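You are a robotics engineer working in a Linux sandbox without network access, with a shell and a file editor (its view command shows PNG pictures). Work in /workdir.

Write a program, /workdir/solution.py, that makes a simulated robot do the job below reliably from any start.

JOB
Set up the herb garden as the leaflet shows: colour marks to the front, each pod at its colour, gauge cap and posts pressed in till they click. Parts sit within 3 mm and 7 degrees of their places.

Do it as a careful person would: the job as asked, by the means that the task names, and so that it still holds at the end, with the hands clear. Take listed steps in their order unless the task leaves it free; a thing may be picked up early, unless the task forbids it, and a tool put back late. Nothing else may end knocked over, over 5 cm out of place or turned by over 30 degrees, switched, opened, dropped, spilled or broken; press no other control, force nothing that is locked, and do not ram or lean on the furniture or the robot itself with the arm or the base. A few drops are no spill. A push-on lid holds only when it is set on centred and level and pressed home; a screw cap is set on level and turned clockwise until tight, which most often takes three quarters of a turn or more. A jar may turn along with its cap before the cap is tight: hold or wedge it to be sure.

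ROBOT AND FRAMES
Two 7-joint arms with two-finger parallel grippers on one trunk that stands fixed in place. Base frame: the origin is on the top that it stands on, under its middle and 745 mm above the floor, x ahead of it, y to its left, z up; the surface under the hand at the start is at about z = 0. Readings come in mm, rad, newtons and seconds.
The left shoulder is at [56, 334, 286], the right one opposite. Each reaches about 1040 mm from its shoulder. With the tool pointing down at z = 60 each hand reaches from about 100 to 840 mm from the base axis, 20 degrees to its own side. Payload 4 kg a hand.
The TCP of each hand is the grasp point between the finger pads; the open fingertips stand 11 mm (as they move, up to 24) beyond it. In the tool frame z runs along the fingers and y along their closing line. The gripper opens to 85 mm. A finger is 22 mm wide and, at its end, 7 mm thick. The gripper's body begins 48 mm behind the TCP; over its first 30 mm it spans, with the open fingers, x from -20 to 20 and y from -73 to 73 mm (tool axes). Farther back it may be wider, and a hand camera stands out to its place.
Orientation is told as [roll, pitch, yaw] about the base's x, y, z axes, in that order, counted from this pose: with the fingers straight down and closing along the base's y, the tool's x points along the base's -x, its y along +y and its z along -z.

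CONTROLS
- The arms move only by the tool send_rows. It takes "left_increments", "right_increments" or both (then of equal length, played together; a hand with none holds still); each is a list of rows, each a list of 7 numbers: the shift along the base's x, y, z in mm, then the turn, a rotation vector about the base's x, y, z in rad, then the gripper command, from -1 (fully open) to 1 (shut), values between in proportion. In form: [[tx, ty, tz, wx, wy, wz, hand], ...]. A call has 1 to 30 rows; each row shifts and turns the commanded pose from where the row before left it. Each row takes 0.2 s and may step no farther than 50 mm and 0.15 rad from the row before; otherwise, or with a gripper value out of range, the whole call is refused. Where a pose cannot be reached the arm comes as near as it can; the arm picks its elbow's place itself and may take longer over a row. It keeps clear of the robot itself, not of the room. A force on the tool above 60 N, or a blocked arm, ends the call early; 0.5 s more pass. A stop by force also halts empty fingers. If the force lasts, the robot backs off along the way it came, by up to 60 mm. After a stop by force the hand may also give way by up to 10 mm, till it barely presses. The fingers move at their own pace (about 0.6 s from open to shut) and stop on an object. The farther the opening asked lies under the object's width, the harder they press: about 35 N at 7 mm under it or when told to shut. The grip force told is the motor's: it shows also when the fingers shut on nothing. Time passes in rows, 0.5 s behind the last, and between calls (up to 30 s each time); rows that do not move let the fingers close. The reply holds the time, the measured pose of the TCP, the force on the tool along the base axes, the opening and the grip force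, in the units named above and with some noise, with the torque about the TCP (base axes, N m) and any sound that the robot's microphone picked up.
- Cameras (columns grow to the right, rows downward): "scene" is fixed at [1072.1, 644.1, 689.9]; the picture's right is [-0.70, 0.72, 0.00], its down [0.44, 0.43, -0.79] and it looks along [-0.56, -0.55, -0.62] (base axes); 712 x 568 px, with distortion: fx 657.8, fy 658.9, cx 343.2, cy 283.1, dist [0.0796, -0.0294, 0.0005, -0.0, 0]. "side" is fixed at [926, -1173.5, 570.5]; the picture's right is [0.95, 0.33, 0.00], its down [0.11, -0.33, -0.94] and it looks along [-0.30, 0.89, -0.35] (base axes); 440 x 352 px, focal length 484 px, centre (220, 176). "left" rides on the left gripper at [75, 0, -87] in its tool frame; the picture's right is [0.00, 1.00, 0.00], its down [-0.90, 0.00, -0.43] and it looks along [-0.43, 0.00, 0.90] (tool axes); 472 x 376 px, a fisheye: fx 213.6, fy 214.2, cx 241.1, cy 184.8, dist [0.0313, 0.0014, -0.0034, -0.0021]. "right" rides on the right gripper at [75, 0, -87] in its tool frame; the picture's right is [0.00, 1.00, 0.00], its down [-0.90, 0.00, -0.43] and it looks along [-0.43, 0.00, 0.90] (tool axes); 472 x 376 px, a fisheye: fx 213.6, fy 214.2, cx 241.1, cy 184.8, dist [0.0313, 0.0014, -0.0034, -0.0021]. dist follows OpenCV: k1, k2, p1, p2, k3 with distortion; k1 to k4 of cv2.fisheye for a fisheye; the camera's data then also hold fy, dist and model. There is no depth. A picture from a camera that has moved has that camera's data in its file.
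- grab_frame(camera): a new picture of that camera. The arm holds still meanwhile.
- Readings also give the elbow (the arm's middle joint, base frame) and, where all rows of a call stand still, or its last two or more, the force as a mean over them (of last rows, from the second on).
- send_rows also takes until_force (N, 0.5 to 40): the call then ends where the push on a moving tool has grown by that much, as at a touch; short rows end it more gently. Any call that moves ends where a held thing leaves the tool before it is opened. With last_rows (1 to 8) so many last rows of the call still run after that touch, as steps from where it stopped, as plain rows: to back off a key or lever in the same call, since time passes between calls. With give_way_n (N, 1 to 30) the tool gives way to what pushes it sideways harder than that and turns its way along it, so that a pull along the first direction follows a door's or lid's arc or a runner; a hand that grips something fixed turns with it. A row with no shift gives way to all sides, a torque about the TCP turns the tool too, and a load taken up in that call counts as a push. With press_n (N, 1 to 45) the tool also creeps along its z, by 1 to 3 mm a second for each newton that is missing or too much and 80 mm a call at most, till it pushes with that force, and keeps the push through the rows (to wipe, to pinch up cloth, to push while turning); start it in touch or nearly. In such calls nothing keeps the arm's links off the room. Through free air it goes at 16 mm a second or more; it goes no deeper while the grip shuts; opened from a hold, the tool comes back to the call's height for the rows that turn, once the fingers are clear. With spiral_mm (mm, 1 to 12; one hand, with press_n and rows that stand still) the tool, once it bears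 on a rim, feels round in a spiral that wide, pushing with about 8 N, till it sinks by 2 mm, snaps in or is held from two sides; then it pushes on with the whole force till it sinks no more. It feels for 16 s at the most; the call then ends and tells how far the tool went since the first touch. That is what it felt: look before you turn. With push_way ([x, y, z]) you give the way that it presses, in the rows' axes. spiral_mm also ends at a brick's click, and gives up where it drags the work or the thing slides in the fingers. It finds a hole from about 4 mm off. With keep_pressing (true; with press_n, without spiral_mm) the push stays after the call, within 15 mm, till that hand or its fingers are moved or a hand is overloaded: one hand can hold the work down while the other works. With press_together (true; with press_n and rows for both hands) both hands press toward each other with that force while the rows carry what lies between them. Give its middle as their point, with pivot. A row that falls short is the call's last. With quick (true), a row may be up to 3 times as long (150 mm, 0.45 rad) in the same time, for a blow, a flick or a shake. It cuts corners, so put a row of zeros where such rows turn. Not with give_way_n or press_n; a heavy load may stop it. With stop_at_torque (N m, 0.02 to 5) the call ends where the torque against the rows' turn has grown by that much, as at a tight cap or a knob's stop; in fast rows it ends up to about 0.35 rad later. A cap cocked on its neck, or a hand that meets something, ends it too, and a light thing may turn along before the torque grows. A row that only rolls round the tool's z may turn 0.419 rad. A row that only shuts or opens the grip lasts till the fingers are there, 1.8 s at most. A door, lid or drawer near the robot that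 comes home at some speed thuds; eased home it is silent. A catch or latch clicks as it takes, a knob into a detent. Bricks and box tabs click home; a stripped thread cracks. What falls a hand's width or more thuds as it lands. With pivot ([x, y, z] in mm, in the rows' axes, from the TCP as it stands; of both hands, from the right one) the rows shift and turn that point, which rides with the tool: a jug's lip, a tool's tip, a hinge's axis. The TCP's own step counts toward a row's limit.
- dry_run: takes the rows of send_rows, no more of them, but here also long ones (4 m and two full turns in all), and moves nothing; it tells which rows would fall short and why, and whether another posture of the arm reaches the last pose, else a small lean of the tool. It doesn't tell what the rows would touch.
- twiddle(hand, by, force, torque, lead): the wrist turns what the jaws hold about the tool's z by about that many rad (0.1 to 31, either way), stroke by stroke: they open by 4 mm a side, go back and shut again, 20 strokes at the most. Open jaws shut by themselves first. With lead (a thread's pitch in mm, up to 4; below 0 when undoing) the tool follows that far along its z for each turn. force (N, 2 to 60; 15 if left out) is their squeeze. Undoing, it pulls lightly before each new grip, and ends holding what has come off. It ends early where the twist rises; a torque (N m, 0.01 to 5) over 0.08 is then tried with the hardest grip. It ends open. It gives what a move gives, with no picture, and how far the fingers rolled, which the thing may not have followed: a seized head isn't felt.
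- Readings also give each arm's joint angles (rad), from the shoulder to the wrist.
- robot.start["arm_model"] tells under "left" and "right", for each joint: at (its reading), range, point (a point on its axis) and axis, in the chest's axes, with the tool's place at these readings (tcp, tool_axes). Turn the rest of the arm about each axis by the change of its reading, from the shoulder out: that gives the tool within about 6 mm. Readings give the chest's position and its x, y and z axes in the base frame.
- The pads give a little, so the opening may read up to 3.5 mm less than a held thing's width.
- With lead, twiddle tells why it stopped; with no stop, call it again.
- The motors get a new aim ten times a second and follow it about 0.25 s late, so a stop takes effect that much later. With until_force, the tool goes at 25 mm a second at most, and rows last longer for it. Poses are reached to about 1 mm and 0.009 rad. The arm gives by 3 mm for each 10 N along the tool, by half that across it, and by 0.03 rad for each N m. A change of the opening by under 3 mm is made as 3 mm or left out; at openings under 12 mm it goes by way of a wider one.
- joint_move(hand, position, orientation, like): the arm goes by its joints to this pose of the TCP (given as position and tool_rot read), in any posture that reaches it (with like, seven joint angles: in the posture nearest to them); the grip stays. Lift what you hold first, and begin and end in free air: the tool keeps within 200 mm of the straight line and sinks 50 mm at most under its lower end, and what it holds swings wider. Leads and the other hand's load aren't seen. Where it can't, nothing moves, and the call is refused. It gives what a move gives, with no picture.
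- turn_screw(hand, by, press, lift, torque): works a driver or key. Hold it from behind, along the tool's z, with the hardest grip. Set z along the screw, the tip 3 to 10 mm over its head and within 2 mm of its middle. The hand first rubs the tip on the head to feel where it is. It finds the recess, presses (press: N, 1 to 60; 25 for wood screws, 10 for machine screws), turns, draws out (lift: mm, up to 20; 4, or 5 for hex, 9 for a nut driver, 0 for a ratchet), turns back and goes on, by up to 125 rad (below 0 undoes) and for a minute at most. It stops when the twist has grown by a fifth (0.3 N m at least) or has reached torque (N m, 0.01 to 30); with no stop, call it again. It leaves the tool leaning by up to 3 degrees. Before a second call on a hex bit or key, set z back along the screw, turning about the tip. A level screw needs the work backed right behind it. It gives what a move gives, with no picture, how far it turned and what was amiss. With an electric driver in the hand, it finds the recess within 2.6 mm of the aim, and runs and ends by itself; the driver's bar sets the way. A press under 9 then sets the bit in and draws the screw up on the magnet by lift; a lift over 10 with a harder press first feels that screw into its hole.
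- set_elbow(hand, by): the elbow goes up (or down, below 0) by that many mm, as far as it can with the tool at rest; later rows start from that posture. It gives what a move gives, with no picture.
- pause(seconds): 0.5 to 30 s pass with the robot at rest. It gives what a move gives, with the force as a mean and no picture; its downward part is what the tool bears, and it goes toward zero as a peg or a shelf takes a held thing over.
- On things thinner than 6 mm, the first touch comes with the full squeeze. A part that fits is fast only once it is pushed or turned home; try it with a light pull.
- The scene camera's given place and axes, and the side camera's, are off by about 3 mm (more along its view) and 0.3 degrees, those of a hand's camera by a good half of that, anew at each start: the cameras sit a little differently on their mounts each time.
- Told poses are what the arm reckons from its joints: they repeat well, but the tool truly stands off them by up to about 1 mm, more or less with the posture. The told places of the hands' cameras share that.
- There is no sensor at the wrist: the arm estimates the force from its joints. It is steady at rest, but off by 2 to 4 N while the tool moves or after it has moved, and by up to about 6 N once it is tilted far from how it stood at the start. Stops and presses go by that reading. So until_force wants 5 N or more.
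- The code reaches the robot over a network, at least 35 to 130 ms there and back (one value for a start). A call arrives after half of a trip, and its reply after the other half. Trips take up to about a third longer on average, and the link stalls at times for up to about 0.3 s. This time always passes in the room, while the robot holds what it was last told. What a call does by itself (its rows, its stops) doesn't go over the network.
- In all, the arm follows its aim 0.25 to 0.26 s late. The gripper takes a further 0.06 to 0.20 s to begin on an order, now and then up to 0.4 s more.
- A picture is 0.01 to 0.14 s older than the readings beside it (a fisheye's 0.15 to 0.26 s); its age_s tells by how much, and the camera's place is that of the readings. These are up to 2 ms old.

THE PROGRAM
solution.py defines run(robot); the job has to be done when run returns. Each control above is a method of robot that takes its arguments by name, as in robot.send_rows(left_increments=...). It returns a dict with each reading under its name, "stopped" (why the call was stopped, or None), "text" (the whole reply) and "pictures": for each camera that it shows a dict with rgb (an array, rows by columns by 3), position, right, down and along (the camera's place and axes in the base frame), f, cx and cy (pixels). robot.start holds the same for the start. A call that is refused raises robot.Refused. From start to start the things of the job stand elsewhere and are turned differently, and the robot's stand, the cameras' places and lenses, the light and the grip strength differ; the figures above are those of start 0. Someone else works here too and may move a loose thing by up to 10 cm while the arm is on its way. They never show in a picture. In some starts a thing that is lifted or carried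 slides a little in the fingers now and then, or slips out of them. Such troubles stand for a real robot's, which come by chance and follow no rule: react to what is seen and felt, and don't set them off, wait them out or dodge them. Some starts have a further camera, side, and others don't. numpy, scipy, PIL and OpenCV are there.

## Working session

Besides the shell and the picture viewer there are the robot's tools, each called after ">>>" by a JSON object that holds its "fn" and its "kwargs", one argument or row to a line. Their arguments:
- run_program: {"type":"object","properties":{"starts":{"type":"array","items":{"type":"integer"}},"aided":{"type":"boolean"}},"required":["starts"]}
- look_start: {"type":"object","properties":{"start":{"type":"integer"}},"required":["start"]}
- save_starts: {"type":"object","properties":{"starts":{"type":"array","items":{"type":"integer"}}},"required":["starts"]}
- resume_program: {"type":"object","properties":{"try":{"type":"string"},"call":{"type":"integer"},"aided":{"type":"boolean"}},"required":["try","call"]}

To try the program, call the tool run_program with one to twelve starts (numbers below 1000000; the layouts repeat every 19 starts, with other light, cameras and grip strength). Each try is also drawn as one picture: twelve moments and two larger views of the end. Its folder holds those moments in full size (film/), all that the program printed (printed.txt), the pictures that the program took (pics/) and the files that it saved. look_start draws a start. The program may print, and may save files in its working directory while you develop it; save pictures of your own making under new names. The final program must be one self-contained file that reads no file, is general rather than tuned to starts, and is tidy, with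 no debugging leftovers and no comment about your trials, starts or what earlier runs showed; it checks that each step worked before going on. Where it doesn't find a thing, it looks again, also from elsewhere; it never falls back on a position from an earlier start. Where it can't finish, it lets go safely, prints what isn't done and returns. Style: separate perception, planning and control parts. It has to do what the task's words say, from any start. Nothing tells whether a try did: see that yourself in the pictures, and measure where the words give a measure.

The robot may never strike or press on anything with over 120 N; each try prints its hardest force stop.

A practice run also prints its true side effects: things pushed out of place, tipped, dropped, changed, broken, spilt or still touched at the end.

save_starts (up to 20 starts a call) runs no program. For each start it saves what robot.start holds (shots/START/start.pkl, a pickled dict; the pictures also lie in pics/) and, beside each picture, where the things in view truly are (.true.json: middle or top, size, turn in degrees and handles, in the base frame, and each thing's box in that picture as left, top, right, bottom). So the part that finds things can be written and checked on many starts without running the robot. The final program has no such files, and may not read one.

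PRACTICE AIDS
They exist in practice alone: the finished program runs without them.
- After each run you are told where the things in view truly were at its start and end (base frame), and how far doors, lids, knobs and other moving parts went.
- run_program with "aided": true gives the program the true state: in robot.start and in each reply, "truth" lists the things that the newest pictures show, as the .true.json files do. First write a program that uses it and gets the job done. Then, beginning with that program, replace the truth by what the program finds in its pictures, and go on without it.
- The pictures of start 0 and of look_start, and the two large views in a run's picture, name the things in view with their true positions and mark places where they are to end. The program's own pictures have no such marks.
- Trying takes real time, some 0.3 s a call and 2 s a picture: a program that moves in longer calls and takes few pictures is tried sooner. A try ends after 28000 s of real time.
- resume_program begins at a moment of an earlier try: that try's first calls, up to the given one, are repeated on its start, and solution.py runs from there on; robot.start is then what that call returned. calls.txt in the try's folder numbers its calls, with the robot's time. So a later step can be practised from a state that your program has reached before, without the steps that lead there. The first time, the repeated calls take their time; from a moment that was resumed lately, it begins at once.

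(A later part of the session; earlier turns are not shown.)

View /workdir/tmp/b.png

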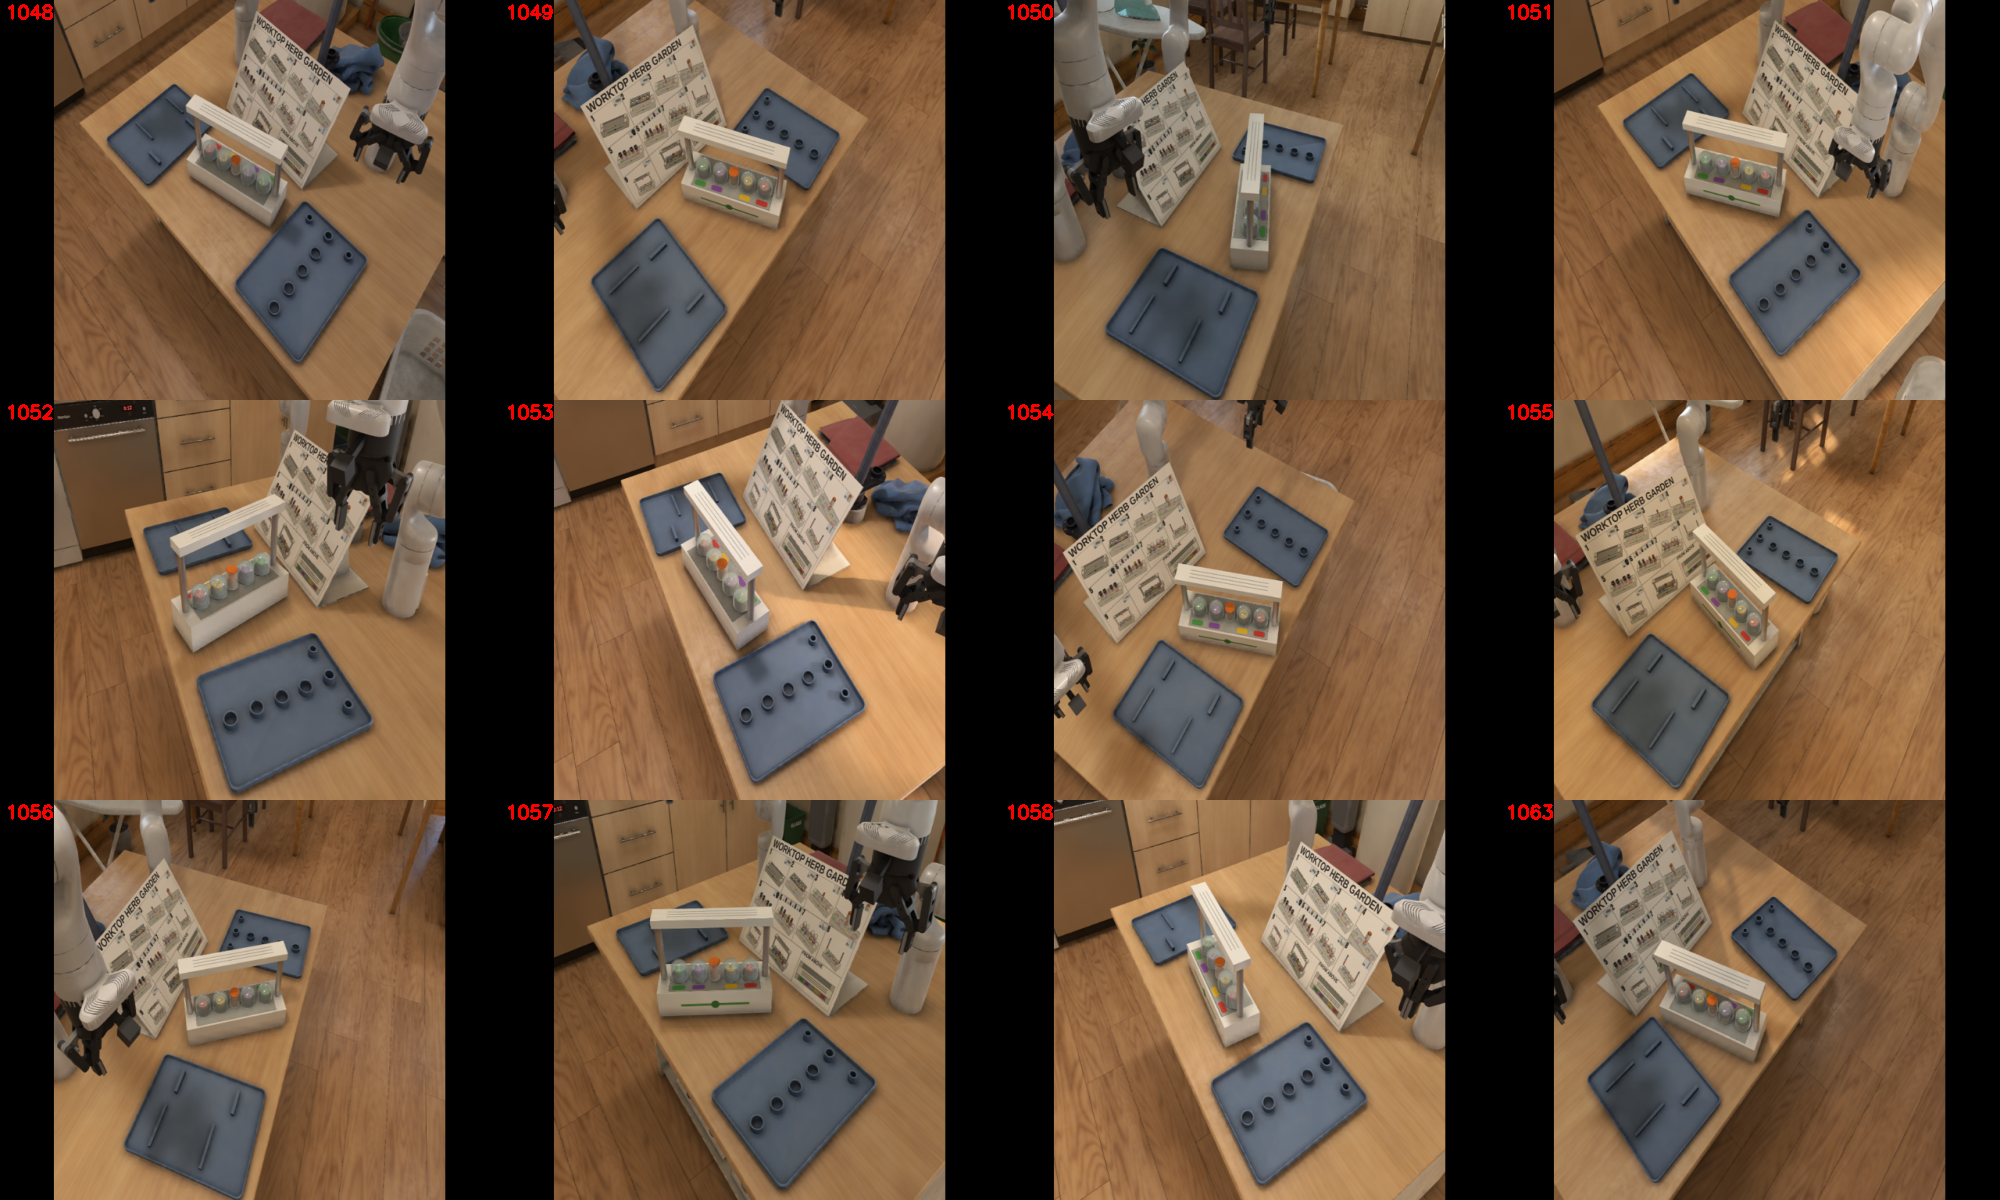

